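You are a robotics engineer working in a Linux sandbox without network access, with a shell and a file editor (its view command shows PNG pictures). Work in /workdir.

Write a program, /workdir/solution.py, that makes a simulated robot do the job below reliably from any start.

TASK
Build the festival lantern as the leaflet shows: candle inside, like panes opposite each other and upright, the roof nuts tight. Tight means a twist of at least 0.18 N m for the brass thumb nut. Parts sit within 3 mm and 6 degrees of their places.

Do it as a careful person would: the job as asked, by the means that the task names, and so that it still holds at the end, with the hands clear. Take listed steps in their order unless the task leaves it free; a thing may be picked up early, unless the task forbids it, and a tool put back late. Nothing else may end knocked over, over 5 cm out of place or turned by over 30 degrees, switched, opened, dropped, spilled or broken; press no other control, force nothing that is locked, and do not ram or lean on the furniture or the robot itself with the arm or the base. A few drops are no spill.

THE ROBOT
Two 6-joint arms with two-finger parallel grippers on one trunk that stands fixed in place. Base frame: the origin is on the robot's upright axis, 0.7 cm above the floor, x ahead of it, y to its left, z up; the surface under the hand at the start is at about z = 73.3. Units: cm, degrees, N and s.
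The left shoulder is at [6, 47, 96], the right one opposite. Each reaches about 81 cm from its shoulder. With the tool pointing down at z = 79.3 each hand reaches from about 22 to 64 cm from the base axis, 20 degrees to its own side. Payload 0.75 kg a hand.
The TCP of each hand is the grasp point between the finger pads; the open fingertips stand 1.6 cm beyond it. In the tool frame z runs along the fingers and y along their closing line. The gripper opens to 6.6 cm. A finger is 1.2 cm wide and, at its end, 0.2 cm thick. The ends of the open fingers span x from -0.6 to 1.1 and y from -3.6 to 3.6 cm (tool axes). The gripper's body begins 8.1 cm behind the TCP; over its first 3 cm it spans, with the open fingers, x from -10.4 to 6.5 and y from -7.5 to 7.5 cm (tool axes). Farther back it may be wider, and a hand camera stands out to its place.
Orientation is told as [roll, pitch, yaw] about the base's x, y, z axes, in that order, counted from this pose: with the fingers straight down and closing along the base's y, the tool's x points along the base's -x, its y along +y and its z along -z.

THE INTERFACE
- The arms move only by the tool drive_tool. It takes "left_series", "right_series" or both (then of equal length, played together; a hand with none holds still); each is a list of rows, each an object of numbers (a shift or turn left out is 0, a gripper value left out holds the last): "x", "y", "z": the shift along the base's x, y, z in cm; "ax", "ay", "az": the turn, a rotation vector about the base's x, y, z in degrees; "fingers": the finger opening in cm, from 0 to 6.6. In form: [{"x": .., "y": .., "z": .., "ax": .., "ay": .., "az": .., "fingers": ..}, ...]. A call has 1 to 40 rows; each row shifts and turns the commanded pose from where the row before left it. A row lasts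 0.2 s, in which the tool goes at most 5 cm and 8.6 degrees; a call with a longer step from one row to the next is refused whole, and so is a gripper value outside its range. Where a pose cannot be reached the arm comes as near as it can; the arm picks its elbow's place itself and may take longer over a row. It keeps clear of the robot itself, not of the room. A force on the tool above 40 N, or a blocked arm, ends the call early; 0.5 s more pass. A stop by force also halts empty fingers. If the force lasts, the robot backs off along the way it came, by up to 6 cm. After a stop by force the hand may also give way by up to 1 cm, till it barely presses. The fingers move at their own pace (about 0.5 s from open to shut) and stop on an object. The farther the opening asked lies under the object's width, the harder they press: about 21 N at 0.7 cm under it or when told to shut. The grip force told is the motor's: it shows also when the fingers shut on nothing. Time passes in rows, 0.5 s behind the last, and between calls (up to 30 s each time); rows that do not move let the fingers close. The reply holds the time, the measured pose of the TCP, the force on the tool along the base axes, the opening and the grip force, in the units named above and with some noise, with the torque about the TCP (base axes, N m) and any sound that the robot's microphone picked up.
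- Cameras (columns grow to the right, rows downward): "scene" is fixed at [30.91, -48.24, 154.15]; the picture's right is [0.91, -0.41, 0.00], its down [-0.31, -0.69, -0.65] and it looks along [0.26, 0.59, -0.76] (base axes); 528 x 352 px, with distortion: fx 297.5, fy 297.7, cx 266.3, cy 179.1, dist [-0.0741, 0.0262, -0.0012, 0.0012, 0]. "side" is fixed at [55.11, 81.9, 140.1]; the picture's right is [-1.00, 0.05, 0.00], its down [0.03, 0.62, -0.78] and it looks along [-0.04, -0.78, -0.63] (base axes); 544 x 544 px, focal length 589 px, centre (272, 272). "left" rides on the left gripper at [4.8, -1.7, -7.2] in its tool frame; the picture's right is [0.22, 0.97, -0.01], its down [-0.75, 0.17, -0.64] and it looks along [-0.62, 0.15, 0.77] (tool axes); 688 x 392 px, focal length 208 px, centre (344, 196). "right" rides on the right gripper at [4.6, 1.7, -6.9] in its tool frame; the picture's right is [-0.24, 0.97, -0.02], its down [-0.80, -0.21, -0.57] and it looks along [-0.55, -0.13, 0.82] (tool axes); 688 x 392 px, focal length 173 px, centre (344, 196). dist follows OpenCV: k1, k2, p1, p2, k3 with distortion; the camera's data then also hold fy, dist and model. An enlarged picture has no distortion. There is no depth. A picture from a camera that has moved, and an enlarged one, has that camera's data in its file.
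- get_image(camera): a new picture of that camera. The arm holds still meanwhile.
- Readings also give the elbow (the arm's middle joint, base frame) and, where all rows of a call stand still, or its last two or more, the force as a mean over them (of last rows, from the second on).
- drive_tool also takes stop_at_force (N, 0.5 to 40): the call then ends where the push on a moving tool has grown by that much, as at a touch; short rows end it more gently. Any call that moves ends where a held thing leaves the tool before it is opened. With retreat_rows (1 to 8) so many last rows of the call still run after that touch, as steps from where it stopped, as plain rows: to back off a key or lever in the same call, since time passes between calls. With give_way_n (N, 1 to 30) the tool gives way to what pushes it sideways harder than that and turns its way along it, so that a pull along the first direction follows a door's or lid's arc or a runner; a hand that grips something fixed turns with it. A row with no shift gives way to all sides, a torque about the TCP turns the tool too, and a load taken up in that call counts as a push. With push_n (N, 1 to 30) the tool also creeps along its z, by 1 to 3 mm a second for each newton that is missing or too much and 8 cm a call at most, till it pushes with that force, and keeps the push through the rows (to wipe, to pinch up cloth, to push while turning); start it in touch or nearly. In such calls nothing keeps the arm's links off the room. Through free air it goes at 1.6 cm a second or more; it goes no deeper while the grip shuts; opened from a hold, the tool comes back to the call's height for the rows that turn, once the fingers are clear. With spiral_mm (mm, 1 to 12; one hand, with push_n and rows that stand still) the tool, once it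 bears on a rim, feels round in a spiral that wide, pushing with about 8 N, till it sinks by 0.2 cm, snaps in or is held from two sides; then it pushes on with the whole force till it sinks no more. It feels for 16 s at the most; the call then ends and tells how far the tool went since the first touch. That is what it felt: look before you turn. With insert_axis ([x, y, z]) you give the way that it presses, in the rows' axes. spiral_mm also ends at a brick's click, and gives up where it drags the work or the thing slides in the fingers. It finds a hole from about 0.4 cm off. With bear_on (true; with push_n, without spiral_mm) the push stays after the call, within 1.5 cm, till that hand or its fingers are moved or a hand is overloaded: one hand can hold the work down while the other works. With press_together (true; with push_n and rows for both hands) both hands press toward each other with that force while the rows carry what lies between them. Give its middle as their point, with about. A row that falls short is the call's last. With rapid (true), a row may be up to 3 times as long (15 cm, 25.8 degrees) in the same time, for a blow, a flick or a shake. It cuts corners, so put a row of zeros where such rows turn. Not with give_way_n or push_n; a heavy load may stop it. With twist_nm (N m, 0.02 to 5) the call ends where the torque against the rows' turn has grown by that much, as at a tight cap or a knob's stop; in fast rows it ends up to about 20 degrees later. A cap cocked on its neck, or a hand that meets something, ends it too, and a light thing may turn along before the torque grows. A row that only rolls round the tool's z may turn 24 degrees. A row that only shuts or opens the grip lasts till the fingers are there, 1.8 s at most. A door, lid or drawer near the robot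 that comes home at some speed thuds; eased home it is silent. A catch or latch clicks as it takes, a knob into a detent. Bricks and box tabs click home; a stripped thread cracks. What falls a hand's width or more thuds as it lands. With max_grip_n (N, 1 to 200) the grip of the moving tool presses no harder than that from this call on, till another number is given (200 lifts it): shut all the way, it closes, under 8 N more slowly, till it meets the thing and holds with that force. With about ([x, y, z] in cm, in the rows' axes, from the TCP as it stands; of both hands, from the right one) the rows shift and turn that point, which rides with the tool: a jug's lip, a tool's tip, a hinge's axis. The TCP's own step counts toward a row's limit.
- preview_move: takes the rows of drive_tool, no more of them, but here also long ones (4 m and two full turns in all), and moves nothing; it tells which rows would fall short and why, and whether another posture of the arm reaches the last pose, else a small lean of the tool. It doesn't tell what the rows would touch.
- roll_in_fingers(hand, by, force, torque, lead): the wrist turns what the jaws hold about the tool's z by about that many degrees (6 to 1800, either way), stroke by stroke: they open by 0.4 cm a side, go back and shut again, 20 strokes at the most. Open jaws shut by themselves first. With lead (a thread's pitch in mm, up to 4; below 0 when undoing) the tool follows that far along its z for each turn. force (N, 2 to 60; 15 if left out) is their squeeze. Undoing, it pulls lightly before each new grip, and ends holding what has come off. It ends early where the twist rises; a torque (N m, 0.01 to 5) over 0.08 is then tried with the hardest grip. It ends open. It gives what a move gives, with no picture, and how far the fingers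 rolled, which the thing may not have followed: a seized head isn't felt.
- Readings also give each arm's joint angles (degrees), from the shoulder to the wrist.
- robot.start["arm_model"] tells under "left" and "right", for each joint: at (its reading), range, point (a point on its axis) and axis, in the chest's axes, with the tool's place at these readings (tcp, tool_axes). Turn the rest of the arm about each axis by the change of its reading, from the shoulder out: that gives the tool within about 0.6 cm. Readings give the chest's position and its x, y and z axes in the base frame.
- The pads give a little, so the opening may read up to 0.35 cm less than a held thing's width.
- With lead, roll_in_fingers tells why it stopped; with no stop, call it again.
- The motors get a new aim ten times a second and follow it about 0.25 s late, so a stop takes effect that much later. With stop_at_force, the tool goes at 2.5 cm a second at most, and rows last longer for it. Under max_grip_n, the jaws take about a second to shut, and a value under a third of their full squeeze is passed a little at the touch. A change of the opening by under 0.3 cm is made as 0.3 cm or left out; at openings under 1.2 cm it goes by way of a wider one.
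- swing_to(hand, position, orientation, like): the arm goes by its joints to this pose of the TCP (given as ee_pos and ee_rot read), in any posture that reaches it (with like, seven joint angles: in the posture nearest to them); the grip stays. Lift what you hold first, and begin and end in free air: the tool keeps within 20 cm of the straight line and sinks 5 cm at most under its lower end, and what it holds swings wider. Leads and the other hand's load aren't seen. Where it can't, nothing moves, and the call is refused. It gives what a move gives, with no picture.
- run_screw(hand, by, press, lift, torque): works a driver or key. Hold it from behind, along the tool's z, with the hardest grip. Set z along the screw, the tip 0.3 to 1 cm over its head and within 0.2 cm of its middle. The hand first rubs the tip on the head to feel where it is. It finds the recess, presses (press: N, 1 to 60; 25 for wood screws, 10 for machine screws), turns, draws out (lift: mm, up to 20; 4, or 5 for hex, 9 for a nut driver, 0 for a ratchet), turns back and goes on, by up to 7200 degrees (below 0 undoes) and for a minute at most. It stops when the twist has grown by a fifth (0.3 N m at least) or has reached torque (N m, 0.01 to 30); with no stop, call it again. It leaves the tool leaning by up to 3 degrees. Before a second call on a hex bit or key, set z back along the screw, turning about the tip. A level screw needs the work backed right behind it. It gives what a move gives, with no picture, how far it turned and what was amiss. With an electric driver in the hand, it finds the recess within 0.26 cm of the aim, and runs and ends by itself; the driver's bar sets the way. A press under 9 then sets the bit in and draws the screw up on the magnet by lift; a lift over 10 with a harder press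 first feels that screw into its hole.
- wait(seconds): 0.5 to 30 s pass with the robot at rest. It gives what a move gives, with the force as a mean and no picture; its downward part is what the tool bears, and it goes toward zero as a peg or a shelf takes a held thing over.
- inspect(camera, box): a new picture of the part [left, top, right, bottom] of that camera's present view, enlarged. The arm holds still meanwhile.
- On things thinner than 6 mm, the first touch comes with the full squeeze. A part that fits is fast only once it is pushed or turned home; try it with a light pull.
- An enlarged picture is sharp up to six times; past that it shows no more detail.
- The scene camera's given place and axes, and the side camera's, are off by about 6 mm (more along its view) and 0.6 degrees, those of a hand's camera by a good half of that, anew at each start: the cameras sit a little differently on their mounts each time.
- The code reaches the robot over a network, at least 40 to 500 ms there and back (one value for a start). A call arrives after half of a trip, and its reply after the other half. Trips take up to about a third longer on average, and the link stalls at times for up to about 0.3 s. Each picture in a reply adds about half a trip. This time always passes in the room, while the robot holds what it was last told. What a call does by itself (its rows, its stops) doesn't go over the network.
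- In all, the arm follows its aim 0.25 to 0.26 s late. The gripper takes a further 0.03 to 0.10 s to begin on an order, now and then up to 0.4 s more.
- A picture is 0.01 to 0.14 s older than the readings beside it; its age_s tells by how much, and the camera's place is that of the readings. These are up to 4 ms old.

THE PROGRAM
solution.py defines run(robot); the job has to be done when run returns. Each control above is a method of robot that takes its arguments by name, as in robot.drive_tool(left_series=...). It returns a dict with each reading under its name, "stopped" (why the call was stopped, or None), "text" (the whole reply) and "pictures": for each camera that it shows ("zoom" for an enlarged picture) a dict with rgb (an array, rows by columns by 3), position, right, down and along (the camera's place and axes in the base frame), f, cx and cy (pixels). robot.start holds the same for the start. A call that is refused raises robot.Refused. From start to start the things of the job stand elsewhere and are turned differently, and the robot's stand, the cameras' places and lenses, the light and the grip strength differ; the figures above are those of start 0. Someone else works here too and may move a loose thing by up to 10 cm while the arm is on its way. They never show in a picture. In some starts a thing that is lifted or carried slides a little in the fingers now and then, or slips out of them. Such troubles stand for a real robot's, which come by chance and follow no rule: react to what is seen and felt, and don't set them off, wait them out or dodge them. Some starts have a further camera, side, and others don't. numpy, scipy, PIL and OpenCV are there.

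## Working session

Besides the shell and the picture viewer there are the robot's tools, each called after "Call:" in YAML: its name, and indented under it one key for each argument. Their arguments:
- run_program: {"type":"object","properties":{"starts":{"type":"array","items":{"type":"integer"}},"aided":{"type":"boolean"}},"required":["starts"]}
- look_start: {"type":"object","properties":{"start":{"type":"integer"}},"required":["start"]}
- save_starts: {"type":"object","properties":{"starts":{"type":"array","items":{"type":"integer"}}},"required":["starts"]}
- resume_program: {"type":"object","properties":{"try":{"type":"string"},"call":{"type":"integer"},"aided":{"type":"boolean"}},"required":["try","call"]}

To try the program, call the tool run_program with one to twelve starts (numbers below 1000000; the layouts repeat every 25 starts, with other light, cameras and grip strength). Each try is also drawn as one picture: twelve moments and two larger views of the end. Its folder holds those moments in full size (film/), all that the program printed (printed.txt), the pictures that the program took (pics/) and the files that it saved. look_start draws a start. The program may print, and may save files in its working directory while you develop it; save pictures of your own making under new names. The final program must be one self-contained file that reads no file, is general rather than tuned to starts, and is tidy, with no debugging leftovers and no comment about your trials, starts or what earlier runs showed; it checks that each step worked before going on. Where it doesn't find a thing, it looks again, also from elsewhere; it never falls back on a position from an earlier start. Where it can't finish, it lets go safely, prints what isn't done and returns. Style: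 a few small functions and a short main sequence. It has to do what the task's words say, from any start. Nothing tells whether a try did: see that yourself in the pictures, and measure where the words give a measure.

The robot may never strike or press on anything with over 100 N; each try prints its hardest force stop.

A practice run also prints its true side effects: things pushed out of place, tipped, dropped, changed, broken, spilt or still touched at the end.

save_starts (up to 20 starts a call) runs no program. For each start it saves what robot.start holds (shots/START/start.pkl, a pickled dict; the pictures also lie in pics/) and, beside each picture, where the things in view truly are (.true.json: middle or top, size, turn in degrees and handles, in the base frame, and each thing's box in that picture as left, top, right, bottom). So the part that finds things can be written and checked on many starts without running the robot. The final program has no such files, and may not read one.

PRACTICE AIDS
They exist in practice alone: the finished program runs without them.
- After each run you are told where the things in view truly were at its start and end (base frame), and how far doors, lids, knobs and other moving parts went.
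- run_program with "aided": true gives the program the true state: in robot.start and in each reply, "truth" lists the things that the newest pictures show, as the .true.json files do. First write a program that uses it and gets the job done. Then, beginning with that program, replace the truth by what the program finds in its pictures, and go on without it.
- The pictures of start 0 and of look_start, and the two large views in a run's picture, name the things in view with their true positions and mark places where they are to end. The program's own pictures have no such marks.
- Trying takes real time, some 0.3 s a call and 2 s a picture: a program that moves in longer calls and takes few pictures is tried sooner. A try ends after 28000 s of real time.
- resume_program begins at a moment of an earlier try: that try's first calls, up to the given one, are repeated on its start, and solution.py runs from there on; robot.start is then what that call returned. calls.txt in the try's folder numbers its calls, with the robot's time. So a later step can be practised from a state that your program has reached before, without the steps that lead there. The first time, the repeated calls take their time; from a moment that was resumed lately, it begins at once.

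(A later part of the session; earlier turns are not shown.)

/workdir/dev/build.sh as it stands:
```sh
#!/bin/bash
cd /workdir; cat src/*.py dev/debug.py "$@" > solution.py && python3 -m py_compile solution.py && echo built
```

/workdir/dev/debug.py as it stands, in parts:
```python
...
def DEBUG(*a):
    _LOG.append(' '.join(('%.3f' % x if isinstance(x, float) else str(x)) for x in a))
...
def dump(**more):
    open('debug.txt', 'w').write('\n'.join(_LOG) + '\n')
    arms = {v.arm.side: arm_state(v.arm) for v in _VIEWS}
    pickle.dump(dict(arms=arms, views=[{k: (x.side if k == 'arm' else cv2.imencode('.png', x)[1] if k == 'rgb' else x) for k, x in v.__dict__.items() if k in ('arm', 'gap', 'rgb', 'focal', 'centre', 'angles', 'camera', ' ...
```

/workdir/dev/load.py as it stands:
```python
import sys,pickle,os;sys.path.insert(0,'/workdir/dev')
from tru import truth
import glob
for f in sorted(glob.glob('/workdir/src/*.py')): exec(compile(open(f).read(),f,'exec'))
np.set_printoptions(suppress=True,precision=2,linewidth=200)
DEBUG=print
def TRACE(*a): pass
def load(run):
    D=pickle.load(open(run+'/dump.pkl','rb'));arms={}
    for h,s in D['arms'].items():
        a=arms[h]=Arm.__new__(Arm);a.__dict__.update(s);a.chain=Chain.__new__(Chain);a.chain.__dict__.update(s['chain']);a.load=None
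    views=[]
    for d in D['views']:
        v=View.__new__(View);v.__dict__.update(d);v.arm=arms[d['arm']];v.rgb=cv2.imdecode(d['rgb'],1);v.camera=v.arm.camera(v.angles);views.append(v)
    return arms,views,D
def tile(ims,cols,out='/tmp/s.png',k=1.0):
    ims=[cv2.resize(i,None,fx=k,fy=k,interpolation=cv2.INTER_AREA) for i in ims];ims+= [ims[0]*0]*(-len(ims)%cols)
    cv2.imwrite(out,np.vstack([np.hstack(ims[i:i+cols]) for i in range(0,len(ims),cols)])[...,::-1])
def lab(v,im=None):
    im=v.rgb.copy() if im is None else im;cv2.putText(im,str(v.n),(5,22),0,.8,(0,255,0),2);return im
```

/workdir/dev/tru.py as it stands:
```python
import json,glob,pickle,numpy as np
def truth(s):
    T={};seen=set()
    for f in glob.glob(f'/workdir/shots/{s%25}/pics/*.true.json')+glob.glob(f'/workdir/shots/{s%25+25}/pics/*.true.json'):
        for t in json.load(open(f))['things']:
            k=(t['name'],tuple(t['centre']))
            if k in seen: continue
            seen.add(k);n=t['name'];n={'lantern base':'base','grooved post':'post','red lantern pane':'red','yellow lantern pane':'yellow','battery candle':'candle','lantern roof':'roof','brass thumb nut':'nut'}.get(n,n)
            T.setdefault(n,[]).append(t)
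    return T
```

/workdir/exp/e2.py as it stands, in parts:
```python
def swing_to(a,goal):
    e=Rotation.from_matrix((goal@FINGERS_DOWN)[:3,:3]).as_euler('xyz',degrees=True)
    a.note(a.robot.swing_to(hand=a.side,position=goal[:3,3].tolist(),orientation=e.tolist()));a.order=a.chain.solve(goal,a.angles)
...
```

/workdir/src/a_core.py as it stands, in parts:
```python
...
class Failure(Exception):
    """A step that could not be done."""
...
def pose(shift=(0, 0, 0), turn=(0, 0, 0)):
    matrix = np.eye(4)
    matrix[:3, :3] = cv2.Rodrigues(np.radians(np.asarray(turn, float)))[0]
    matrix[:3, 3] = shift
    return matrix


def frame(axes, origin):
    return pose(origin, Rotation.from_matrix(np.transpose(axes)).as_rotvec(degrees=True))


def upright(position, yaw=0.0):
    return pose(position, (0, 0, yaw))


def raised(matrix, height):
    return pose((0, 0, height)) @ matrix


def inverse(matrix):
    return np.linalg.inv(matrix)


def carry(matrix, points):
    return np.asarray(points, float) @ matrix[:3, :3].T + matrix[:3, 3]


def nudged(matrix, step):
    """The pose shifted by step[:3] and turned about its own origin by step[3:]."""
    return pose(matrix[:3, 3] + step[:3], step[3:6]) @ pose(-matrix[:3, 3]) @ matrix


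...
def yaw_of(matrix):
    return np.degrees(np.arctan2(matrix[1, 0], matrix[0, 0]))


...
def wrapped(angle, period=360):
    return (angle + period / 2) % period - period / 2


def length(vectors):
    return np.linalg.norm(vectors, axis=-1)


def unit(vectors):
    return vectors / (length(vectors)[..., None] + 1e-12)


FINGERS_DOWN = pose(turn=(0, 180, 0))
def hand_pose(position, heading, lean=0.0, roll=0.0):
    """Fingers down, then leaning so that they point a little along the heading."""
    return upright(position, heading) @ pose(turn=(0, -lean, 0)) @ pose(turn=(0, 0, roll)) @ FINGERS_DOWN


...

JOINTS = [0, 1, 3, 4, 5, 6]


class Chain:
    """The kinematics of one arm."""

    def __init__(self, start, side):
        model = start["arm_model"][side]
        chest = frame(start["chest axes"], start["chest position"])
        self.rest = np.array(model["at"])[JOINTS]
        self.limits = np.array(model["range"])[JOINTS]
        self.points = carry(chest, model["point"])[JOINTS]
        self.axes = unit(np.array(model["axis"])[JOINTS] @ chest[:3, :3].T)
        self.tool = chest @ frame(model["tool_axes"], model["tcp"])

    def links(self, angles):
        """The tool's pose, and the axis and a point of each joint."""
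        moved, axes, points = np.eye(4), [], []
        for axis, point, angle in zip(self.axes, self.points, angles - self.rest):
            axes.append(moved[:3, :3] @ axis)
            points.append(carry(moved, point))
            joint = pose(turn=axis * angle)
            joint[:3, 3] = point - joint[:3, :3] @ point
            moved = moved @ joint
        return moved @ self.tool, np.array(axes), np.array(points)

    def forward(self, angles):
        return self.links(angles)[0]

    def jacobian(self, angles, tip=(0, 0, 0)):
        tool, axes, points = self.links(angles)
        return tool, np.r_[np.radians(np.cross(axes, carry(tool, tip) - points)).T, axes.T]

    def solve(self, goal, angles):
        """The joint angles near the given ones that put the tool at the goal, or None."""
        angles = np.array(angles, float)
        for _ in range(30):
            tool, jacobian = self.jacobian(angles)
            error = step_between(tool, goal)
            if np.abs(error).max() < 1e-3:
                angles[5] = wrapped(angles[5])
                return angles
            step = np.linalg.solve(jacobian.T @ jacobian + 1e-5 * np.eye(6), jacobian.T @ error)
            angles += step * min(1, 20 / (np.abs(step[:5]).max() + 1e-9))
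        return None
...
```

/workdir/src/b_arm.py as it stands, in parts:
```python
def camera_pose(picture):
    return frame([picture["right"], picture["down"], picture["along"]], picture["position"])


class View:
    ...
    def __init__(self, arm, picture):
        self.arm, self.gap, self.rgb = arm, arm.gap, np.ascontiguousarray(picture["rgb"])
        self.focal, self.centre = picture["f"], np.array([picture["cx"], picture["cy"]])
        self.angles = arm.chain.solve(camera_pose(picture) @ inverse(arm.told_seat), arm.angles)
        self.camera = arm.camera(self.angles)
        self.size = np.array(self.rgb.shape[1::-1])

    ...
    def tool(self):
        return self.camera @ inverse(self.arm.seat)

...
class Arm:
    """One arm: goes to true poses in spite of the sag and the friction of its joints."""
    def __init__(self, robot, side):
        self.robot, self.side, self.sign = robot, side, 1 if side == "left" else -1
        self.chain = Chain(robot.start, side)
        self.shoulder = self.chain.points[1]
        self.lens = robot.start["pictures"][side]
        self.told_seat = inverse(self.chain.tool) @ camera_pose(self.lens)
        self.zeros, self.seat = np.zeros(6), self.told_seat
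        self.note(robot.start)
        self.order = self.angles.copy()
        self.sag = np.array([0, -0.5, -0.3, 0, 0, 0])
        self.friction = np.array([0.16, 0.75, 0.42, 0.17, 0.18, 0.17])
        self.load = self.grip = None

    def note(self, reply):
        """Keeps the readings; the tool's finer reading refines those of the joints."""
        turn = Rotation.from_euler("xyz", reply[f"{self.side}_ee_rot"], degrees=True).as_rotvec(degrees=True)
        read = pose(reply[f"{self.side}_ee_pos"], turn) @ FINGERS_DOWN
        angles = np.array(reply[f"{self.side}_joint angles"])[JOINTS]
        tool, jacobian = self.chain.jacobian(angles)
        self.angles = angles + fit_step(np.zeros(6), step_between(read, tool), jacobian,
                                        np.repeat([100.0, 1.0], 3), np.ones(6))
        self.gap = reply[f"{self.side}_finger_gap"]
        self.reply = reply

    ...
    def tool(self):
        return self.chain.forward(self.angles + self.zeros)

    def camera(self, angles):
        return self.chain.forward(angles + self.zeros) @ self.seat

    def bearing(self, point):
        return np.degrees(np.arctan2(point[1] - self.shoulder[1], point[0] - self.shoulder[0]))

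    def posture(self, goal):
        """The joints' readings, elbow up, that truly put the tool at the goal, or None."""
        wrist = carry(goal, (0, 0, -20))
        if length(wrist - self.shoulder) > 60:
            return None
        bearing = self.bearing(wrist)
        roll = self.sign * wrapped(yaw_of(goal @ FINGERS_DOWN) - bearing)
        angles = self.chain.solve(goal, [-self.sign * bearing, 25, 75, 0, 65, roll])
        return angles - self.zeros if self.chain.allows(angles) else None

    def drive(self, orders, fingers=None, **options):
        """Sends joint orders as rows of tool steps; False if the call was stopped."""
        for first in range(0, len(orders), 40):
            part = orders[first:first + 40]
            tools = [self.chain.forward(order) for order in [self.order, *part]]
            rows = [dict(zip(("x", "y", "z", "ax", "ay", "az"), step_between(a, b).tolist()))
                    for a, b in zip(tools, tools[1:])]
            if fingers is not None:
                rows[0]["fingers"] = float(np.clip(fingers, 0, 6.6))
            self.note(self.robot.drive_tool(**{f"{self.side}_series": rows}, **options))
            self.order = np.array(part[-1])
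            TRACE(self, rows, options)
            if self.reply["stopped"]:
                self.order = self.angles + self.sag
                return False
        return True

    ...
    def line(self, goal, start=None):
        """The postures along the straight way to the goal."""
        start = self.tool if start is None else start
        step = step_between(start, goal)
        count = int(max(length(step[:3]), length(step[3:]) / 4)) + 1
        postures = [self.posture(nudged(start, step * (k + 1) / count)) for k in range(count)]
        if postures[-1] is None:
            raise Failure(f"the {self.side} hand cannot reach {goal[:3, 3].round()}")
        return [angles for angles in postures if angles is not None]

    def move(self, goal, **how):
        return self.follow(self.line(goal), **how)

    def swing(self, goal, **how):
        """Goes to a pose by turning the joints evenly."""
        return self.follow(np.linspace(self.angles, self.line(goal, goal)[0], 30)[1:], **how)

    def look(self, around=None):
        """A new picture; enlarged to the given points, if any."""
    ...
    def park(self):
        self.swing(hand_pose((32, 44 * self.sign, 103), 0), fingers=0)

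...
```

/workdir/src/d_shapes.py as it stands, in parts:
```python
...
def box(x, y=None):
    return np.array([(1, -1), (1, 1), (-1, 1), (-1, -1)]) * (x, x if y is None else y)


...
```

```bash
cd /workdir && python3 - <<'E'
s=open('src/b_arm.py').read()
s=s.replace('''        self.order = self.angles.copy()
        self.sag = np.array([0, -0.5, -0.3, 0, 0, 0])
''','''        self.sag = np.array([0, -0.8, -0.6, 0, 0, 0])
''')
s=s.replace('''        self.load = self.grip = None
''','''        self.load = self.grip = None
        self.renew_order()
''')
s=s.replace('''    def drive(self, orders''','''    def renew_order(self):
        """Gives the arm an absolute order where it stands, for the rows of later calls to count from."""
        self.order = self.angles + self.sag
        goal = self.chain.forward(self.order) @ FINGERS_DOWN
        turn = Rotation.from_matrix(goal[:3, :3]).as_euler("xyz", degrees=True)
        self.note(self.robot.swing_to(hand=self.side, position=goal[:3, 3].tolist(), orientation=turn.tolist()))

    def drive(self, orders''')
open('src/b_arm.py','w').write(s)
E
cat > exp/cal22.py <<'E'

def ball(c,r): return np.array(c)+np.r_[np.eye(3),-np.eye(3)]*r
def precal(arms):
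    for arm,v in zip(arms,np.array([[1.46,0.23,-0.4,-0.23,-3.51,1.39,0.09,0.41,0.48,-0.03,0,0],[-0.06,-0.05,0.52,-3.78,1.39,-1.82,-0.01,0.03,-0.2,-0.23,0.1,0]])):
        arm.zeros,arm.seat=v[:6],pose(v[6:9],v[9:])@arm.told_seat
def aim(a,target,dist,facing,lean):
    b=a.bearing(target);g=hand_pose(target,b,lean,facing-b)
    return g@pose(-(a.seat[:3,3]+dist*unit(np.array([-0.25,0.08*a.sign,1]))))
E
cat > exp/e3.py <<'E'

def run(robot):
  try:
    arms=L,R=Arm(robot,'left'),Arm(robot,'right');T=robot.start['truth'];precal(arms)
    g=lambda n:[upright(t['centre'],t['yaw']) for t in T if n in t['name']]
    L.park()
    ro=g('roof')[0][:3,3];ca=g('candle')[0][:3,3];nu=g('nut')[2][:3,3]
    for t,r,vs in ((ro-[0,0,2],10,((24,20,15),(24,70,20),(26,-20,25),(24,30,38))),(ca,4.5,((17,10,10),(17,20,45),(18,80,15))),(nu,2,((16,40,-8),(15,30,45),(16,110,0)))):
        for d,f,l in vs:
            try: R.swing(aim(R,t,d,f,l),fingers=6.6)
            except Failure as e: DEBUG(e);continue
            R.look(ball(t,r))
            if r==10: R.look(ball(t+[0,0,3],3.5))
    R.swing(hand_pose([40,-25,100],45,10))
    R.swing(hand_pose([36,-6,95],60,65,0),fingers=6.6)
    for roll,gap in((-30,2.2),(15,2.2),(60,2.2),(105,2.2),(150,2.2),(120,0),(120,6.6),(-60,6.6),(30,6.6)):
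        L.swing(hand_pose([40,22,98],-40,0,roll),fingers=gap);L.drive([L.order]*2);p=L.tool[:3,3]
        R.look(ball(p+[0,0,3],6));R.look(ball(p+[0,0,8],13));L.look()
    R.swing(hand_pose([36,-25,100],45,10));R.park()
    B=g('base')[0]@pose((0,0,-7.6));b=B[:3,3]
    for d,f,l in ((30,-40,15),(28,0,20),(28,-80,20),(27,-40,35)):
        try: L.swing(aim(L,b+[0,0,6],d,f,l),fingers=6.6)
        except Failure as e: DEBUG(e);continue
        L.look(ball(b+[0,0,7],11))
    rods=carry(B,np.c_[box(5.45),[5]*4]);rod=min(rods,key=lambda p:length(p[:2]-[20,12]))
    h=L.bearing(rod)+wrapped(yaw_of(B)-L.bearing(rod),90)
    G=hand_pose(rod,h,60)@pose((0,0,-0.8))
    L.swing(raised(G@pose((0,0,-8)),10),fingers=4);L.move(G@pose((0,0,-5)));L.move(G,pace=.4);L.look()
    L.drive([L.order]*4,fingers=0);L.look()
    way=unit(np.array([31,7])-b[:2]);end=np.r_[np.array([31,7])+7.7*way,rod[2]]
    L.move(pose(end-rod)@G,pace=.4,learn=False);L.look()
    L.drive([L.order]*4,fingers=4);L.move(L.tool@pose((0,0,-5)));L.move(raised(L.tool,12));L.park();robot.get_image(camera='scene');robot.get_image(camera='side')
  finally: dump()
E
dev/build.sh exp/cal22.py exp/e3.py
```

```text
built
```

Call:
run_program:
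  starts: [22]
  aided: true

```text
start 22: the program crashed; ended at 138 s after 84 calls; force stops 0; side effects: lantern base is still touched; picture: runs/013_start22/film.png
truly, at the start (base frame, cm): lantern base middle [53.3, 9.3, 81.7], turned -73.0 degrees; grooved post middle [47.5, 41.1, 80.9], turned -21.0 degrees; grooved post middle [54.0, 43.2, 80.9], turned -75.0 degrees; grooved post middle [58.7, 47.5, 80.9], turned -137.0 degrees; grooved post middle [64.0, 46.7, 80.9], turned 120.0 degrees; red lantern pane middle [67.5, 36.6, 80.8], turned -71.0 degrees; yellow lantern pane middle [56.2, 32.7, 80.8], turned -71.0 degrees; red lantern pane middle [61.8, 34.6, 80.8], turned -71.0 degrees; yellow lantern pane middle [50.5, 30.8, 80.8], turned -71.0 degrees; battery candle middle [58.0, -32.9, 77.8], turned 113.0 degrees; lantern roof middle [67.6, -17.1, 77.1], turned -85.0 degrees; brass thumb nut middle [44.9, -10.6, 75.1], turned 105.0 degrees; brass thumb nut middle [52.7, -17.0, 75.1], turned 138.0 degrees; brass thumb nut middle [40.2, -13.2, 75.1], turned 111.0 degrees; brass thumb nut middle [49.3, -12.9, 75.1], turned 72.0 degrees; pine parts board middle [57.4, 37.9, 75.6], turned -71.0 degrees
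truly, at the end (base frame, cm): lantern base middle [53.3, 9.3, 81.7], turned -72.0 degrees; grooved post middle [47.5, 41.1, 80.9], turned -21.0 degrees; grooved post middle [54.0, 43.2, 80.9], turned -75.0 degrees; grooved post middle [58.7, 47.5, 80.9], turned -137.0 degrees; grooved post middle [64.0, 46.7, 80.9], turned 120.0 degrees; red lantern pane middle [67.5, 36.6, 80.8], turned -71.0 degrees; yellow lantern pane middle [56.2, 32.7, 80.8], turned -71.0 degrees; red lantern pane middle [61.8, 34.6, 80.8], turned -71.0 degrees; yellow lantern pane middle [50.5, 30.8, 80.8], turned -71.0 degrees; battery candle middle [58.0, -32.9, 77.8], turned 113.0 degrees; lantern roof middle [67.6, -17.1, 77.1], turned -85.0 degrees; brass thumb nut middle [44.9, -10.6, 75.1], turned 105.0 degrees; brass thumb nut middle [52.7, -17.0, 75.1], turned 138.0 degrees; brass thumb nut middle [40.2, -13.2, 75.1], turned 111.0 degrees; brass thumb nut middle [49.3, -12.9, 75.1], turned 72.0 degrees; pine parts board middle [57.4, 37.9, 75.6], turned -71.0 degrees
Traceback (most recent call last):
  File "solution.py", line 474, in run
    L.move(pose(end-rod)@G,pace=.4,learn=False);L.look()
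    ~~~~~~^^^^^^^^^^^^^^^^^^^^^^^^^^^^^^^^^^^^^
  File "solution.py", line 275, in move
    return self.follow(self.line(goal), **how)
                       ~~~~~~~~~^^^^^^
  File "solution.py", line 271, in line
    raise Failure(f"the {self.side} hand cannot reach {goal[:3, 3].round()}")
<run_path>.Failure: the left hand cannot reach [23.  7. 80.]
```

```bash
cd /workdir && grep -v "view" $(ls -d runs/* | tail -1)/debug.txt | cut -c1-200 | tail -22
```

```text
    . t68.5 l n2 [40.02 21.98 97.92] lag[ 0.01 -0.18  0.04  0.   -0.01  0.25] gap 2.21 0N F[1.6, -1.0, -0.5]   
    . t73.0 l n13 [40.04 22.   97.92] lag[ 0.02 -0.28  0.09  0.03 -0.02 -0.05] gap 2.21 0N F[0.1, -0.5, -0.8]   
    . t74.1 l n2 [40.03 21.99 97.92] lag[-0.01 -0.19  0.05  0.01 -0.02  0.02] gap 2.21 0N F[1.0, -0.4, -1.0]   
    . t77.7 l n9 [40.   21.97 97.89] lag[-0.03 -0.36  0.07 -0.   -0.02 -0.45] gap 0.00 24N F[2.4, -0.9, 0.7]   
    . t78.8 l n2 [40.   21.97 97.89] lag[-0.01 -0.26  0.05  0.01 -0.01 -0.28] gap 0.00 24N F[1.3, -1.8, -0.7]   
    . t80.9 l n1 [40.01 21.98 98.21] lag[-0.05 -0.48  0.21 -0.06 -0.05  0.11] gap 6.58 0N F[3.5, -1.5, -0.2]   
    . t82.0 l n2 [40.01 21.98 98.21] lag[-0.05 -0.63  0.18 -0.05 -0.05 -0.06] gap 6.58 0N F[1.8, -1.6, 0.5]   
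    . t91.8 l n40 [40.   22.   98.21] lag[-0.03  0.34  0.02  0.06 -0.01 -0.34] gap 6.58 0N F[0.0, 0.6, -0.4]   
    . t93.0 l n2 [39.99 21.99 98.21] lag[-0.1   0.35 -0.    0.17  0.02 -0.59] gap 6.58 0N F[-0.9, -0.9, 0.8]   
    . t94.1 l n2 [39.99 21.98 98.21] lag[-0.05  0.17  0.01  0.06  0.01 -0.34] gap 6.58 0N F[-0.5, 0.8, 0.4]   
    . t100.3 l n22 [39.91 22.   98.08] lag[-0.05  0.23  0.02 -0.05 -0.22  0.62] gap 6.58 0N F[-2.0, 1.0, -0.5]   
    . t101.5 l n2 [39.91 22.   98.08] lag[-0.03  0.17  0.01 -0.01 -0.08  0.35] gap 6.58 0N F[-1.2, 1.3, -1.2]   
    . t108.3 r n25 [ 36.1  -25.2  100.23] lag[-0.16 -0.4  -0.41  0.52  0.15 -0.55] gap 6.60 0N F[0.0, 1.0, -1.1]   
    . t111.4 r n12 [ 31.97 -44.16 103.28] lag[ 0.03 -0.27  0.54  0.06  0.08 -0.2 ] gap 0.00 23N F[3.4, 0.8, 0.5]   
    . t114.2 l n10 [ 46.57  13.58 100.75] lag[ 0.13  0.48 -0.51 -0.04 -0.2  -0.41] gap 6.58 0N F[-4.9, 3.5, -1.5]   
    . t117.5 l n11 [46.16 12.86 98.82] lag[ 0.16 -0.79  0.29 -0.22 -0.07  0.5 ] gap 6.58 0N F[5.4, -3.7, 1.4]   
    . t122.6 l n20 [47.08 15.1  98.51] lag[-0.07 -1.    0.8   0.1  -0.22 -0.18] gap 6.58 0N F[3.8, -4.0, 0.0]   
    . t126.1 l n12 [43.21 16.44 95.33] lag[ 0.04 -0.53  0.5  -0.08 -0.33  0.01] gap 6.58 0N F[4.1, -1.7, 1.1]   
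    . t130.4 l n16 [44.3  20.35 93.46] lag[-0.08  0.91  0.26  0.27  0.51 -0.2 ] gap 3.98 0N F[0.8, -1.2, 2.2]   
    . t132.7 l n8 [45.23 17.68 82.03] lag[ 0.16  0.63 -0.05  0.19  0.29 -0.51] gap 3.98 0N F[-2.3, 1.7, 2.0]   
    . t135.1 l n8 [46.29 13.6  79.51] lag[ 0.15  0.82 -0.44  0.26 -0.02  0.09] gap 3.98 0N F[-3.0, 2.0, 2.3]   
    . t137.2 l n4 [46.37 13.54 79.5 ] lag[ 0.14  0.68 -0.1   0.64 -0.02 -0.53] gap 0.78 30N F[-3.3, 0.7, 2.0]   
```

```bash
cd /workdir && cat > exp/e4.py <<'E'

def run(robot):
  try:
    arms=L,R=Arm(robot,'left'),Arm(robot,'right');T=robot.start['truth'];precal(arms)
    g=lambda n:[upright(t['centre'],t['yaw']) for t in T if n in t['name']]
    R.park()
    B=g('base')[0]@pose((0,0,-7.6));b=B[:3,3]
    rods=carry(B,np.c_[box(5.45),[5]*4]);rod=min(rods,key=lambda p:length(p[:2]-[20,12]))
    h=L.bearing(rod)+wrapped(yaw_of(B)-L.bearing(rod),90)
    G=hand_pose(rod,h,55)@pose((0,0,-0.8))
    L.swing(raised(G@pose((0,0,-8)),10),fingers=4);L.move(G@pose((0,0,-5)));L.move(G,pace=.4)
    L.drive([L.order]*4,fingers=0);L.look()
    way=unit(np.array([31,7])-b[:2]);end=np.r_[np.array([31,7])+7.7*way,rod[2]]
    DEBUG(L.angles,L.chain.limits)
    L.move(hand_pose(end,h,42)@pose((0,0,-0.8)),pace=.4,learn=False);L.look();DEBUG(L.angles)
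    L.drive([L.order]*4,fingers=4);L.move(raised(L.tool@pose((0,0,-3)),3));L.swing(hand_pose([25,20,100],h));L.park();robot.get_image(camera='scene');robot.get_image(camera='side')
  finally: dump()
E
dev/build.sh exp/cal22.py exp/e4.py
cat > /tmp/e.py <<'E'
exec(open('dev/load.py').read())
arms,V,D=load('runs/013_start22')
print(len(V))
tile([lab(V[i]) for i in list(range(0,14))+list(range(len(V)-6,len(V)))],4,k=.6)
E
python3 /tmp/e.py
```

```text
built
43
```

Call:
run_program:
  starts: [22]
  aided: true

```text
start 22: the program crashed; ended at 19 s after 8 calls; force stops 0; side effects: lantern base is still touched; picture: runs/014_start22/film.png
truly, at the start (base frame, cm): lantern base middle [53.3, 9.3, 81.7], turned -73.0 degrees; grooved post middle [47.5, 41.1, 80.9], turned -21.0 degrees; grooved post middle [54.0, 43.2, 80.9], turned -75.0 degrees; grooved post middle [58.7, 47.5, 80.9], turned -137.0 degrees; grooved post middle [64.0, 46.7, 80.9], turned 120.0 degrees; red lantern pane middle [67.5, 36.6, 80.8], turned -71.0 degrees; yellow lantern pane middle [56.2, 32.7, 80.8], turned -71.0 degrees; red lantern pane middle [61.8, 34.6, 80.8], turned -71.0 degrees; yellow lantern pane middle [50.5, 30.8, 80.8], turned -71.0 degrees; battery candle middle [58.0, -32.9, 77.8], turned 113.0 degrees; lantern roof middle [67.6, -17.1, 77.1], turned -85.0 degrees; brass thumb nut middle [44.9, -10.6, 75.1], turned 105.0 degrees; brass thumb nut middle [52.7, -17.0, 75.1], turned 138.0 degrees; brass thumb nut middle [40.2, -13.2, 75.1], turned 111.0 degrees; brass thumb nut middle [49.3, -12.9, 75.1], turned 72.0 degrees; pine parts board middle [57.4, 37.9, 75.6], turned -71.0 degrees
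truly, at the end (base frame, cm): lantern base middle [53.3, 9.3, 81.7], turned -72.0 degrees; grooved post middle [47.5, 41.1, 80.9], turned -21.0 degrees; grooved post middle [54.0, 43.2, 80.9], turned -75.0 degrees; grooved post middle [58.7, 47.5, 80.9], turned -137.0 degrees; grooved post middle [64.0, 46.7, 80.9], turned 120.0 degrees; red lantern pane middle [67.5, 36.6, 80.8], turned -71.0 degrees; yellow lantern pane middle [56.2, 32.7, 80.8], turned -71.0 degrees; red lantern pane middle [61.8, 34.6, 80.8], turned -71.0 degrees; yellow lantern pane middle [50.5, 30.8, 80.8], turned -71.0 degrees; battery candle middle [58.0, -32.9, 77.8], turned 113.0 degrees; lantern roof middle [67.6, -17.1, 77.1], turned -85.0 degrees; brass thumb nut middle [44.9, -10.6, 75.1], turned 105.0 degrees; brass thumb nut middle [52.7, -17.0, 75.1], turned 138.0 degrees; brass thumb nut middle [40.2, -13.2, 75.1], turned 111.0 degrees; brass thumb nut middle [49.3, -12.9, 75.1], turned 72.0 degrees; pine parts board middle [57.4, 37.9, 75.6], turned -71.0 degrees
Traceback (most recent call last):
  File "solution.py", line 458, in run
    L.move(hand_pose(end,h,42)@pose((0,0,-0.8)),pace=.4,learn=False);L.look();DEBUG(L.angles)
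    ~~~~~~^^^^^^^^^^^^^^^^^^^^^^^^^^^^^^^^^^^^^^^^^^^^^^^^^^^^^^^^^^
  File "solution.py", line 275, in move
    return self.follow(self.line(goal), **how)
                       ~~~~~~~~~^^^^^^
  File "solution.py", line 271, in line
    raise Failure(f"the {self.side} hand cannot reach {goal[:3, 3].round()}")
<run_path>.Failure: the left hand cannot reach [23.  7. 80.]
```

```bash
cd /workdir && grep -v "view" $(ls -d runs/* | tail -1)/debug.txt | cut -c1-200 | tail -15
```

```text
    . t6.3 r n19 [ 31.98 -43.98 103.46] lag[-0.35 -0.2   0.83  0.35 -0.49 -0.53] gap 0.00 23N F[3.3, 0.6, 2.3]   
    . t12.5 l n27 [44.47 19.74 94.06] lag[-0.25  0.47  0.67  0.34 -0.1  -0.17] gap 4.00 0N F[0.1, -0.8, 2.4]   
    . t14.8 l n8 [45.17 17.44 82.35] lag[ 0.09  0.63 -0.29  0.12  0.38  0.08] gap 4.00 0N F[-2.7, 1.5, 2.5]   
    . t17.2 l n8 [46.29 13.64 79.57] lag[ 0.2   0.87 -0.72 -0.36 -0.14  0.43] gap 4.00 0N F[-2.9, 1.5, 1.7]   
    . t18.9 l n4 [46.35 13.61 79.54] lag[ 0.2   0.67 -0.27  0.38 -0.18 -0.49] gap 0.78 30N F[-2.6, 1.8, 2.1]   
[  25.11   37.71  108.92  104.82   41.22 -140.49] [[-175.  175.]
 [-104.   70.]
 [   2.  178.]
 [-175.  175.]
 [-105.  126.]
 [-175.  175.]]
```

View /tmp/s.png

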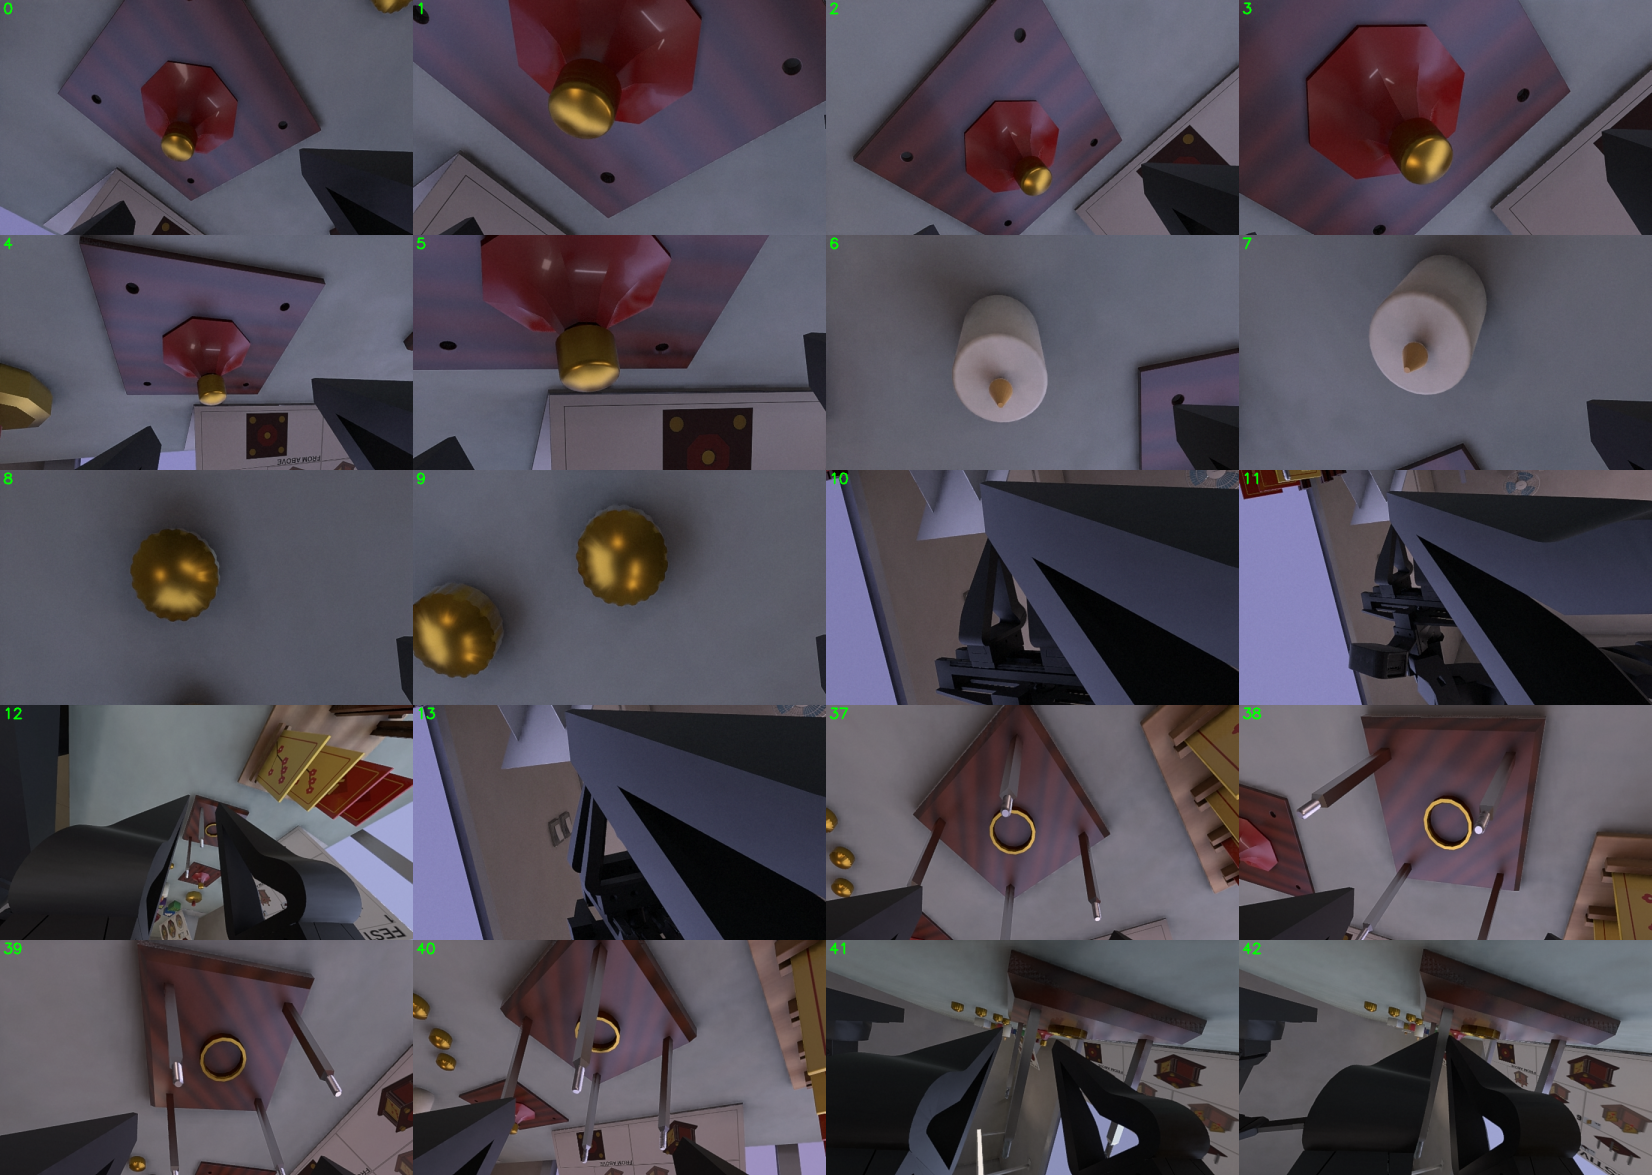

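```bash
cd /workdir && cat > exp/e4.py <<'E'

def run(robot):
  try:
    arms=L,R=Arm(robot,'left'),Arm(robot,'right');T=robot.start['truth'];precal(arms)
    g=lambda n:[upright(t['centre'],t['yaw']) for t in T if n in t['name']]
    R.swing(hand_pose([40,-25,100],45,10))
    R.swing(hand_pose([38,-2,100],75,100,0),fingers=6.6)
    for roll,gap in((-30,2.2),(15,2.2),(60,2.2),(105,2.2),(150,2.2),(120,0),(120,6.6),(30,6.6),(-60,6.6)):
        L.swing(hand_pose([44,22,98],-40,0,roll),fingers=gap);L.drive([L.order]*2);p=L.tool[:3,3]
        R.look(ball(p+[0,0,3],5));R.look(ball(p+[0,0,8],12));L.look()
    R.swing(hand_pose([36,-25,100],45,10));R.park()
    B=g('base')[0]@pose((0,0,-7.6));b=B[:3,3]
    rods=carry(B,np.c_[box(5.45),[7.5]*4]);rod=min(rods,key=lambda p:length(p[:2]-[20,12]))
    h=L.bearing(rod)+wrapped(yaw_of(B)-L.bearing(rod),90)
    G=hand_pose(rod,h,20)@pose((0,0,-1.2))
    L.swing(raised(G@pose((0,0,-8)),10),fingers=4);L.move(G@pose((0,0,-5)));L.move(G,pace=.4)
    L.drive([L.order]*4,fingers=0);L.look()
    way=unit(np.array([31,7])-b[:2]);end=np.r_[np.array([31,7])+7.7*way,rod[2]]
    L.move(hand_pose(end,h,5)@pose((0,0,-1.2)),pace=.4,learn=False);L.look();DEBUG(L.angles)
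    L.drive([L.order]*4,fingers=4);L.move(raised(L.tool,12));L.park();robot.get_image(camera='scene');robot.get_image(camera='side')
  finally: dump()
E
dev/build.sh exp/cal22.py exp/e4.py
cat > /tmp/t.py <<'E'
exec(open('dev/load.py').read())
arms,V,D=load('runs/013_start22')
print(arms['right'].posture(hand_pose([38,-2,100],75,100,0)))
print(arms['left'].chain.points,arms['left'].chain.axes,arms['left'].chain.rest,arms['right'].chain.axes,arms['left'].chain.forward(np.zeros(6)),arms['left'].chain.links(np.zeros(6)),arms['right'].chain.links(np.zeros(6)),sep='\n')
E
python3 /tmp/t.py
```

```text
built
None
[[  6.    47.01  91.21]
 [  6.    47.01  96.01]
 [ 15.    41.73 124.76]
 [ 32.21  31.62 123.46]
 [ 40.81  26.57 122.81]
 [ 40.68  26.65 112.33]]
[[ 0.    0.   -1.  ]
 [ 0.51  0.86  0.  ]
 [ 0.51  0.86  0.  ]
 [-0.86  0.51  0.07]
 [ 0.51  0.86  0.  ]
 [ 0.01 -0.01  1.  ]]
[30.42  8.72 85.02 -0.02 87.11 30.24]
[[ 0.    0.    1.  ]
 [-0.81  0.59  0.  ]
 [-0.81  0.59  0.  ]
 [ 0.59  0.81  0.01]
 [-0.81  0.59  0.  ]
 [-0.01 -0.01 -1.  ]]
[[  1.     0.    -0.    11.94]
 [ -0.     1.     0.    47.01]
 [  0.    -0.     1.   175.99]
 [  0.     0.     0.     1.  ]]
(array([[  1.  ,   0.  ,  -0.  ,  11.94],
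       [ -0.  ,   1.  ,   0.  ,  47.01],
       [  0.  ,  -0.  ,   1.  , 175.99],
       [  0.  ,   0.  ,   0.  ,   1.  ]]), array([[ 0.,  0., -1.],
       [ 0.,  1.,  0.],
       [ 0.,  1.,  0.],
       [ 0., -0., -1.],
       [ 0.,  1., -0.],
       [ 0., -0., -1.]]), array([[  6.  ,  47.01,  91.21],
       [  6.  ,  47.01,  96.01],
       [ 11.96,  47.01, 126.01],
       [ 11.95,  47.01, 146.01],
       [ 11.95,  47.01, 156.01],
       [ 11.95,  47.01, 166.49]]))
(array([[  1.  ,  -0.  ,  -0.  ,  11.95],
       [  0.  ,   1.  ,   0.  , -46.99],
       [  0.  ,  -0.  ,   1.  , 175.98],
       [  0.  ,   0.  ,   0.  ,   1.  ]]), array([[ 0.,  0.,  1.],
       [-0.,  1.,  0.],
       [-0.,  1.,  0.],
       [ 0.,  0.,  1.],
       [-0.,  1., -0.],
       [-0.,  0.,  1.]]), array([[  6.  , -46.99,  91.2 ],
       [  6.  , -46.99,  96.01],
       [ 11.95, -46.99, 126.01],
       [ 11.95, -46.99, 146.01],
       [ 11.95, -46.99, 156.01],
       [ 11.96, -46.99, 166.48]]))
```

```bash
cd /workdir && python3 - <<'E'
s=open('src/a_core.py').read()
i=s.index('JOINTS = ')
s=s[:i]+'''class Chain:
    """The kinematics of one arm: waist, shoulder, elbow, forearm roll, wrist and hand roll."""

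    def __init__(self, start, side):
        model = start["arm_model"][side]
        shoulder, elbow, wrist = np.array(model["point"])[[1, 3, 5]]
        self.shoulder = shoulder + start["chest position"]
        self.upper, self.fore, self.hand = length(np.diff([shoulder, elbow, wrist, model["tcp"]], axis=0))
        self.crook = np.degrees(np.arctan2(length((elbow - shoulder)[:2]), (elbow - shoulder)[2])) - model["at"][1]
        self.limits = np.delete(model["range"], 2, axis=0)

    def forward(self, angles):
        waist, shoulder, elbow, forearm, wrist, roll = angles
        return (upright(self.shoulder, waist) @ pose(turn=(0, shoulder + self.crook, 0))
                @ pose((0, 0, self.upper), (0, elbow - self.crook, 0)) @ upright((0, 0, self.fore), forearm)
                @ pose(turn=(0, wrist, 0)) @ upright((0, 0, self.hand), roll))

    def solve(self, tool):
        """The joint angles, elbow up, for a pose of the tool; out of reach, those of the stretched arm."""
        x, y, z = wrist = carry(tool, (0, 0, -self.hand)) - self.shoulder
        bend = np.arccos(min(1, (wrist @ wrist - self.upper ** 2 - self.fore ** 2) / (2 * self.upper * self.fore)))
        rise = np.arctan2(np.hypot(x, y), z) - np.arctan2(np.sin(bend), self.upper / self.fore + np.cos(bend))
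        waist, rise, bend = np.degrees([np.arctan2(y, x), rise, bend])
        hand = pose(turn=(0, -rise - bend, 0)) @ pose(turn=(0, 0, -waist)) @ tool
        forearm = wrapped(np.degrees(np.arctan2(hand[1, 2], hand[0, 2])), 180)
        hand = pose(turn=(0, 0, -forearm)) @ hand
        pitch, roll = np.degrees(np.arctan2([hand[0, 2], hand[1, 0]], [hand[2, 2], hand[1, 1]]))
        return np.array([waist, rise - self.crook, bend + self.crook, forearm, pitch, roll])

    def allows(self, angles):
        """Whether a posture keeps off the joints' ends, the stretched elbow and the straight wrist."""
        return (angles[2] > 30 and abs(angles[3]) < 75 and angles[4] > 10
                and np.all((angles > self.limits[:, 0] + 10) & (angles < self.limits[:, 1] - 10)))
'''
open('src/a_core.py','w').write(s)
s=open('src/b_arm.py').read()
s=s.replace("arm.chain.solve(camera_pose(picture) @ inverse(arm.told_seat), arm.angles)","arm.chain.solve(camera_pose(picture) @ inverse(arm.told_seat))")
a=s.index("        self.shoulder = self.chain.points[1]");b=s.index("        self.sag = ")
s=s[:a]+'''        self.lens = robot.start["pictures"][side]
        model = robot.start["arm_model"][side]
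        tool = frame(model["tool_axes"], np.add(model["tcp"], robot.start["chest position"]))
        self.told_seat = inverse(tool) @ camera_pose(self.lens)
        self.zeros, self.seat = np.zeros(6), self.told_seat
        self.note(robot.start)
'''+s[b:]
a=s.index("    def note(");b=s.index("        self.gap = ")
s=s[:a]+'''    def note(self, reply):
        turn = Rotation.from_euler("xyz", reply[f"{self.side}_ee_rot"], degrees=True).as_rotvec(degrees=True)
        self.angles = self.chain.solve(pose(reply[f"{self.side}_ee_pos"], turn) @ FINGERS_DOWN)
'''+s[s.index("        self.gap = reply"):]
s=s.replace("self.shoulder[","self.chain.shoulder[")
a=s.index("    def posture(");b=s.index("    def renew_order")
s=s[:a]+'''    def posture(self, goal):
        """The joints' readings that truly put the tool at the goal."""
        return self.chain.solve(goal) - self.zeros

    def reaches(self, *goals):
        return all(self.chain.allows(self.posture(goal)) for goal in goals)

'''+s[b:]
s=s.replace('''        postures = [self.posture(nudged(start, step * (k + 1) / count)) for k in range(count)]
        if postures[-1] is None:
            raise Failure(f"the {self.side} hand cannot reach {goal[:3, 3].round()}")
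        return [angles for angles in postures if angles is not None]''','''        if not self.reaches(goal):
            raise Failure(f"the {self.side} hand cannot reach {goal[:3, 3].round()}")
        return [self.posture(nudged(start, step * (k + 1) / count)) for k in range(count)]''')
open('src/b_arm.py','w').write(s)
# old dumps: keep stored cameras
s=open('dev/load.py').read()
s=s.replace("v.camera=v.arm.camera(v.angles);","")
open('dev/load.py','w').write(s)
E
cat > /tmp/t.py <<'E'
exec(open('dev/load.py').read())
import time
for n in (0,5,11,17):
  S=pickle.load(open(f'shots/{n}/start.pkl','rb'))
  for h in ('left','right'):
    c=Chain(S,h);turn = Rotation.from_euler("xyz", S[f"{h}_ee_rot"], degrees=True).as_rotvec(degrees=True);T=pose(S[h+'_ee_pos'],turn)@FINGERS_DOWN
    q=c.solve(T);print(q,S[h+'_joint angles'],np.abs(c.forward(q)-T).max().round(6),np.array([c.upper,c.fore,c.hand,c.crook]),c.shoulder)
t=time.time()
for i in range(1000): c.allows(c.solve(T))
print(time.time()-t)
print(c.solve(hand_pose([40,-3,99],68,70,0)))
E
python3 /tmp/t.py
```

```text
[-34.87   8.86  86.25   0.09  85.81 -34.78] [34.8, 8.9, 0.0, 86.1, -0.1, 85.9, 34.7] 0.0 [30.58 30.   19.97 11.23] [ 6.01 47.   96.02]
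[54.1  26.56 57.74  0.01 96.7  53.8 ] [54.1, 26.6, 0.0, 57.7, 0.1, 96.8, 53.7] 0.0 [30.58 30.   19.97 11.22] [  6.01 -47.    96.02]
[-42.44  14.73  83.41   0.12  82.91 -42.25] [42.4, 14.7, 0.0, 83.4, -0.1, 82.9, 42.2] 0.0 [30.58 30.   19.98 11.22] [ 6.01 47.   96.  ]
[51.34 12.6  83.26 -0.11 85.07 51.14] [51.3, 12.7, 0.0, 83.2, 0.0, 85.1, 51.0] 0.0 [30.58 30.   19.97 11.22] [  6.01 -47.    96.  ]
[-54.76  29.64  57.55   0.04  93.89 -54.45] [54.8, 29.6, 0.0, 57.6, 0.0, 93.9, 54.4] 0.0 [30.58 30.   19.97 11.23] [ 6.01 47.   96.01]
[23.4   0.9  99.99 -0.09 79.91 23.31] [23.4, 1.0, 0.0, 99.9, 0.0, 80.0, 23.2] 0.0 [30.58 30.   19.97 11.22] [  6.01 -47.    96.01]
[41.81  2.18 95.89 -0.02 83.56 41.7 ] [-41.9, 2.2, 0.0, 95.9, 0.0, 83.5, -41.8] 0.0 [30.58 30.   19.97 11.23] [ 5.99 47.02 96.01]
[41.13  9.91 90.93 -0.14 80.07 40.95] [41.2, 9.9, 0.0, 90.9, -0.1, 80.1, 41.0] 0.0 [30.59 29.99 19.97 11.24] [  5.99 -46.98  96.01]
0.04276013374328613
[ 44.57  15.12 110.79 -58.54 -25.98  47.33]
```

```bash
cd /workdir && sed -i 's/\[1.46,0.23,-0.4,-0.23,-3.51,1.39,/[-1.46,0.23,-0.4,0.23,-3.51,-1.39,/' exp/cal22.py && sed -i 's/    R.swing(hand_pose(\[38,-2,100\],75,100,0),fingers=6.6)/    R.chain.allows=lambda a:True;R.swing(hand_pose([33,2,95],62,82,0),fingers=6.6)/' exp/e4.py && dev/build.sh exp/cal22.py exp/e4.py
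```

```text
built
```

Call:
run_program:
  starts: [22]
  aided: true

```text
start 22: the program crashed; ended at 95 s after 63 calls; force stops 0; side effects: none; picture: runs/015_start22/film.png
truly, at the start (base frame, cm): lantern base middle [53.3, 9.3, 81.7], turned -73.0 degrees; grooved post middle [47.5, 41.1, 80.9], turned -21.0 degrees; grooved post middle [54.0, 43.2, 80.9], turned -75.0 degrees; grooved post middle [58.7, 47.5, 80.9], turned -137.0 degrees; grooved post middle [64.0, 46.7, 80.9], turned 120.0 degrees; red lantern pane middle [67.5, 36.6, 80.8], turned -71.0 degrees; yellow lantern pane middle [56.2, 32.7, 80.8], turned -71.0 degrees; red lantern pane middle [61.8, 34.6, 80.8], turned -71.0 degrees; yellow lantern pane middle [50.5, 30.8, 80.8], turned -71.0 degrees; battery candle middle [58.0, -32.9, 77.8], turned 113.0 degrees; lantern roof middle [67.6, -17.1, 77.1], turned -85.0 degrees; brass thumb nut middle [44.9, -10.6, 75.1], turned 105.0 degrees; brass thumb nut middle [52.7, -17.0, 75.1], turned 138.0 degrees; brass thumb nut middle [40.2, -13.2, 75.1], turned 111.0 degrees; brass thumb nut middle [49.3, -12.9, 75.1], turned 72.0 degrees; pine parts board middle [57.4, 37.9, 75.6], turned -71.0 degrees
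truly, at the end (base frame, cm): lantern base middle [53.3, 9.3, 81.7], turned -73.0 degrees; grooved post middle [47.5, 41.1, 80.9], turned -21.0 degrees; grooved post middle [54.0, 43.2, 80.9], turned -75.0 degrees; grooved post middle [58.7, 47.5, 80.9], turned -137.0 degrees; grooved post middle [64.0, 46.7, 80.9], turned 120.0 degrees; red lantern pane middle [67.5, 36.6, 80.8], turned -71.0 degrees; yellow lantern pane middle [56.2, 32.7, 80.8], turned -71.0 degrees; red lantern pane middle [61.8, 34.6, 80.8], turned -71.0 degrees; yellow lantern pane middle [50.5, 30.8, 80.8], turned -71.0 degrees; battery candle middle [58.0, -32.9, 77.8], turned 113.0 degrees; lantern roof middle [67.6, -17.1, 77.1], turned -85.0 degrees; brass thumb nut middle [44.9, -10.6, 75.1], turned 105.0 degrees; brass thumb nut middle [52.7, -17.0, 75.1], turned 138.0 degrees; brass thumb nut middle [40.2, -13.2, 75.1], turned 111.0 degrees; brass thumb nut middle [49.3, -12.9, 75.1], turned 72.0 degrees; white melon seed dish middle [49.0, -42.5, 75.9], turned 31.0 degrees
Traceback (most recent call last):
  File "solution.py", line 439, in run
    finally: dump()
             ~~~~^^
  File "solution.py", line 410, in dump
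    pickle.dump(dict(arms=arms, views=[{k: (x.side if k == 'arm' else cv2.imencode('.png', x)[1] if k == 'rgb' else x) for k, x in v.__dict__.items() if k in ('arm', 'gap', 'rgb', 'focal', 'centre', 'angles', 'camera', 'size', 'n')} for v in _VIEWS], **more), open('dump.pkl', 'wb'))
    ~~~~~~~~~~~^^^^^^^^^^^^^^^^^^^^^^^^^^^^^^^^^^^^^^^^^^^^^^^^^^^^^^^^^^^^^^^^^^^^^^^^^^^^^^^^^^^^^^^^^^^^^^^^^^^^^^^^^^^^^^^^^^^^^^^^^^^^^^^^^^^^^^^^^^^^^^^^^^^^^^^^^^^^^^^^^^^^^^^^^^^^^^^^^^^^^^^^^^^^^^^^^^^^^^^^^^^^^^^^^^^^^^^^^^^^^^^^^^^^^^^^^^^^^^^^^^^^^^^^^^^^^^^^^^^^^^^^^^^^
AttributeError: Can't get local object 'run.<locals>.<lambda>'
```

```bash
cd /workdir && grep -v "view" $(ls -d runs/* | tail -1)/debug.txt | cut -c1-200 | tail -9; cat > /tmp/e.py <<'E'
exec(open('dev/load.py').read())
arms,V,D=load('runs/015_start22')
print(len(V))
tile([lab(V[i],cv2.convertScaleAbs(V[i].rgb,alpha=1.8)) for i in [0,3,6,9,12,15,18,21,1,4,7,10,13,19,22,25,27,28]],4,k=.6)
E
python3 /tmp/e.py
```

```text
    . t71.7 l n10 [ 45.5   15.9  100.45] lag[ 0.15 -0.59  0.44 -0.29 -0.47 -0.59] gap 3.98 0N F[4.1, -2.6, 0.2]   
    . t74.0 l n8 [45.77 14.93 87.42] lag[-0.11  0.77  0.38 -0.03 -0.35  0.17] gap 3.98 0N F[1.4, 0.6, 2.0]   
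    . t76.4 l n8 [46.48 13.25 82.8 ] lag[-0.26  0.72 -0.3   0.2  -0.09 -0.13] gap 3.98 0N F[-3.9, 2.7, 1.3]   
    . t78.1 l n4 [46.49 13.12 82.88] lag[-0.02  0.76 -0.23 -0.29 -0.1   0.44] gap 0.00 23N F[-4.1, 3.5, 0.5]   
    . t85.0 l n29 [23.3   6.39 82.84] lag[-0.09  1.09 -0.95 -0.13  0.72  0.18] gap 0.00 24N F[-2.4, 3.1, 0.2]   
[-65.32  25.05 101.67  -0.66  51.64   7.78]
    . t87.1 l n4 [23.31  6.39 82.84] lag[-0.1   1.04 -0.84 -0.15  0.56  0.19] gap 4.00 0N F[-0.3, 2.2, 0.5]   
    . t89.4 l n8 [23.23  6.45 94.89] lag[ 0.04 -0.27 -1.07  0.07  0.85 -0.16] gap 4.00 0N F[0.5, 0.3, -2.2]   
    . t94.4 l n21 [ 31.85  44.04 103.34] lag[ 0.23  0.27  0.18 -0.11  0.38  0.32] gap 0.00 24N F[2.8, -0.5, 1.1]   Traceback (most recent call last):
  File "/tmp/e.py", line 2, in <module>
    arms,V,D=load('runs/015_start22')
             ~~~~^^^^^^^^^^^^^^^^^^^^
  File "<string>", line 9, in load
EOFError: Ran out of input
```

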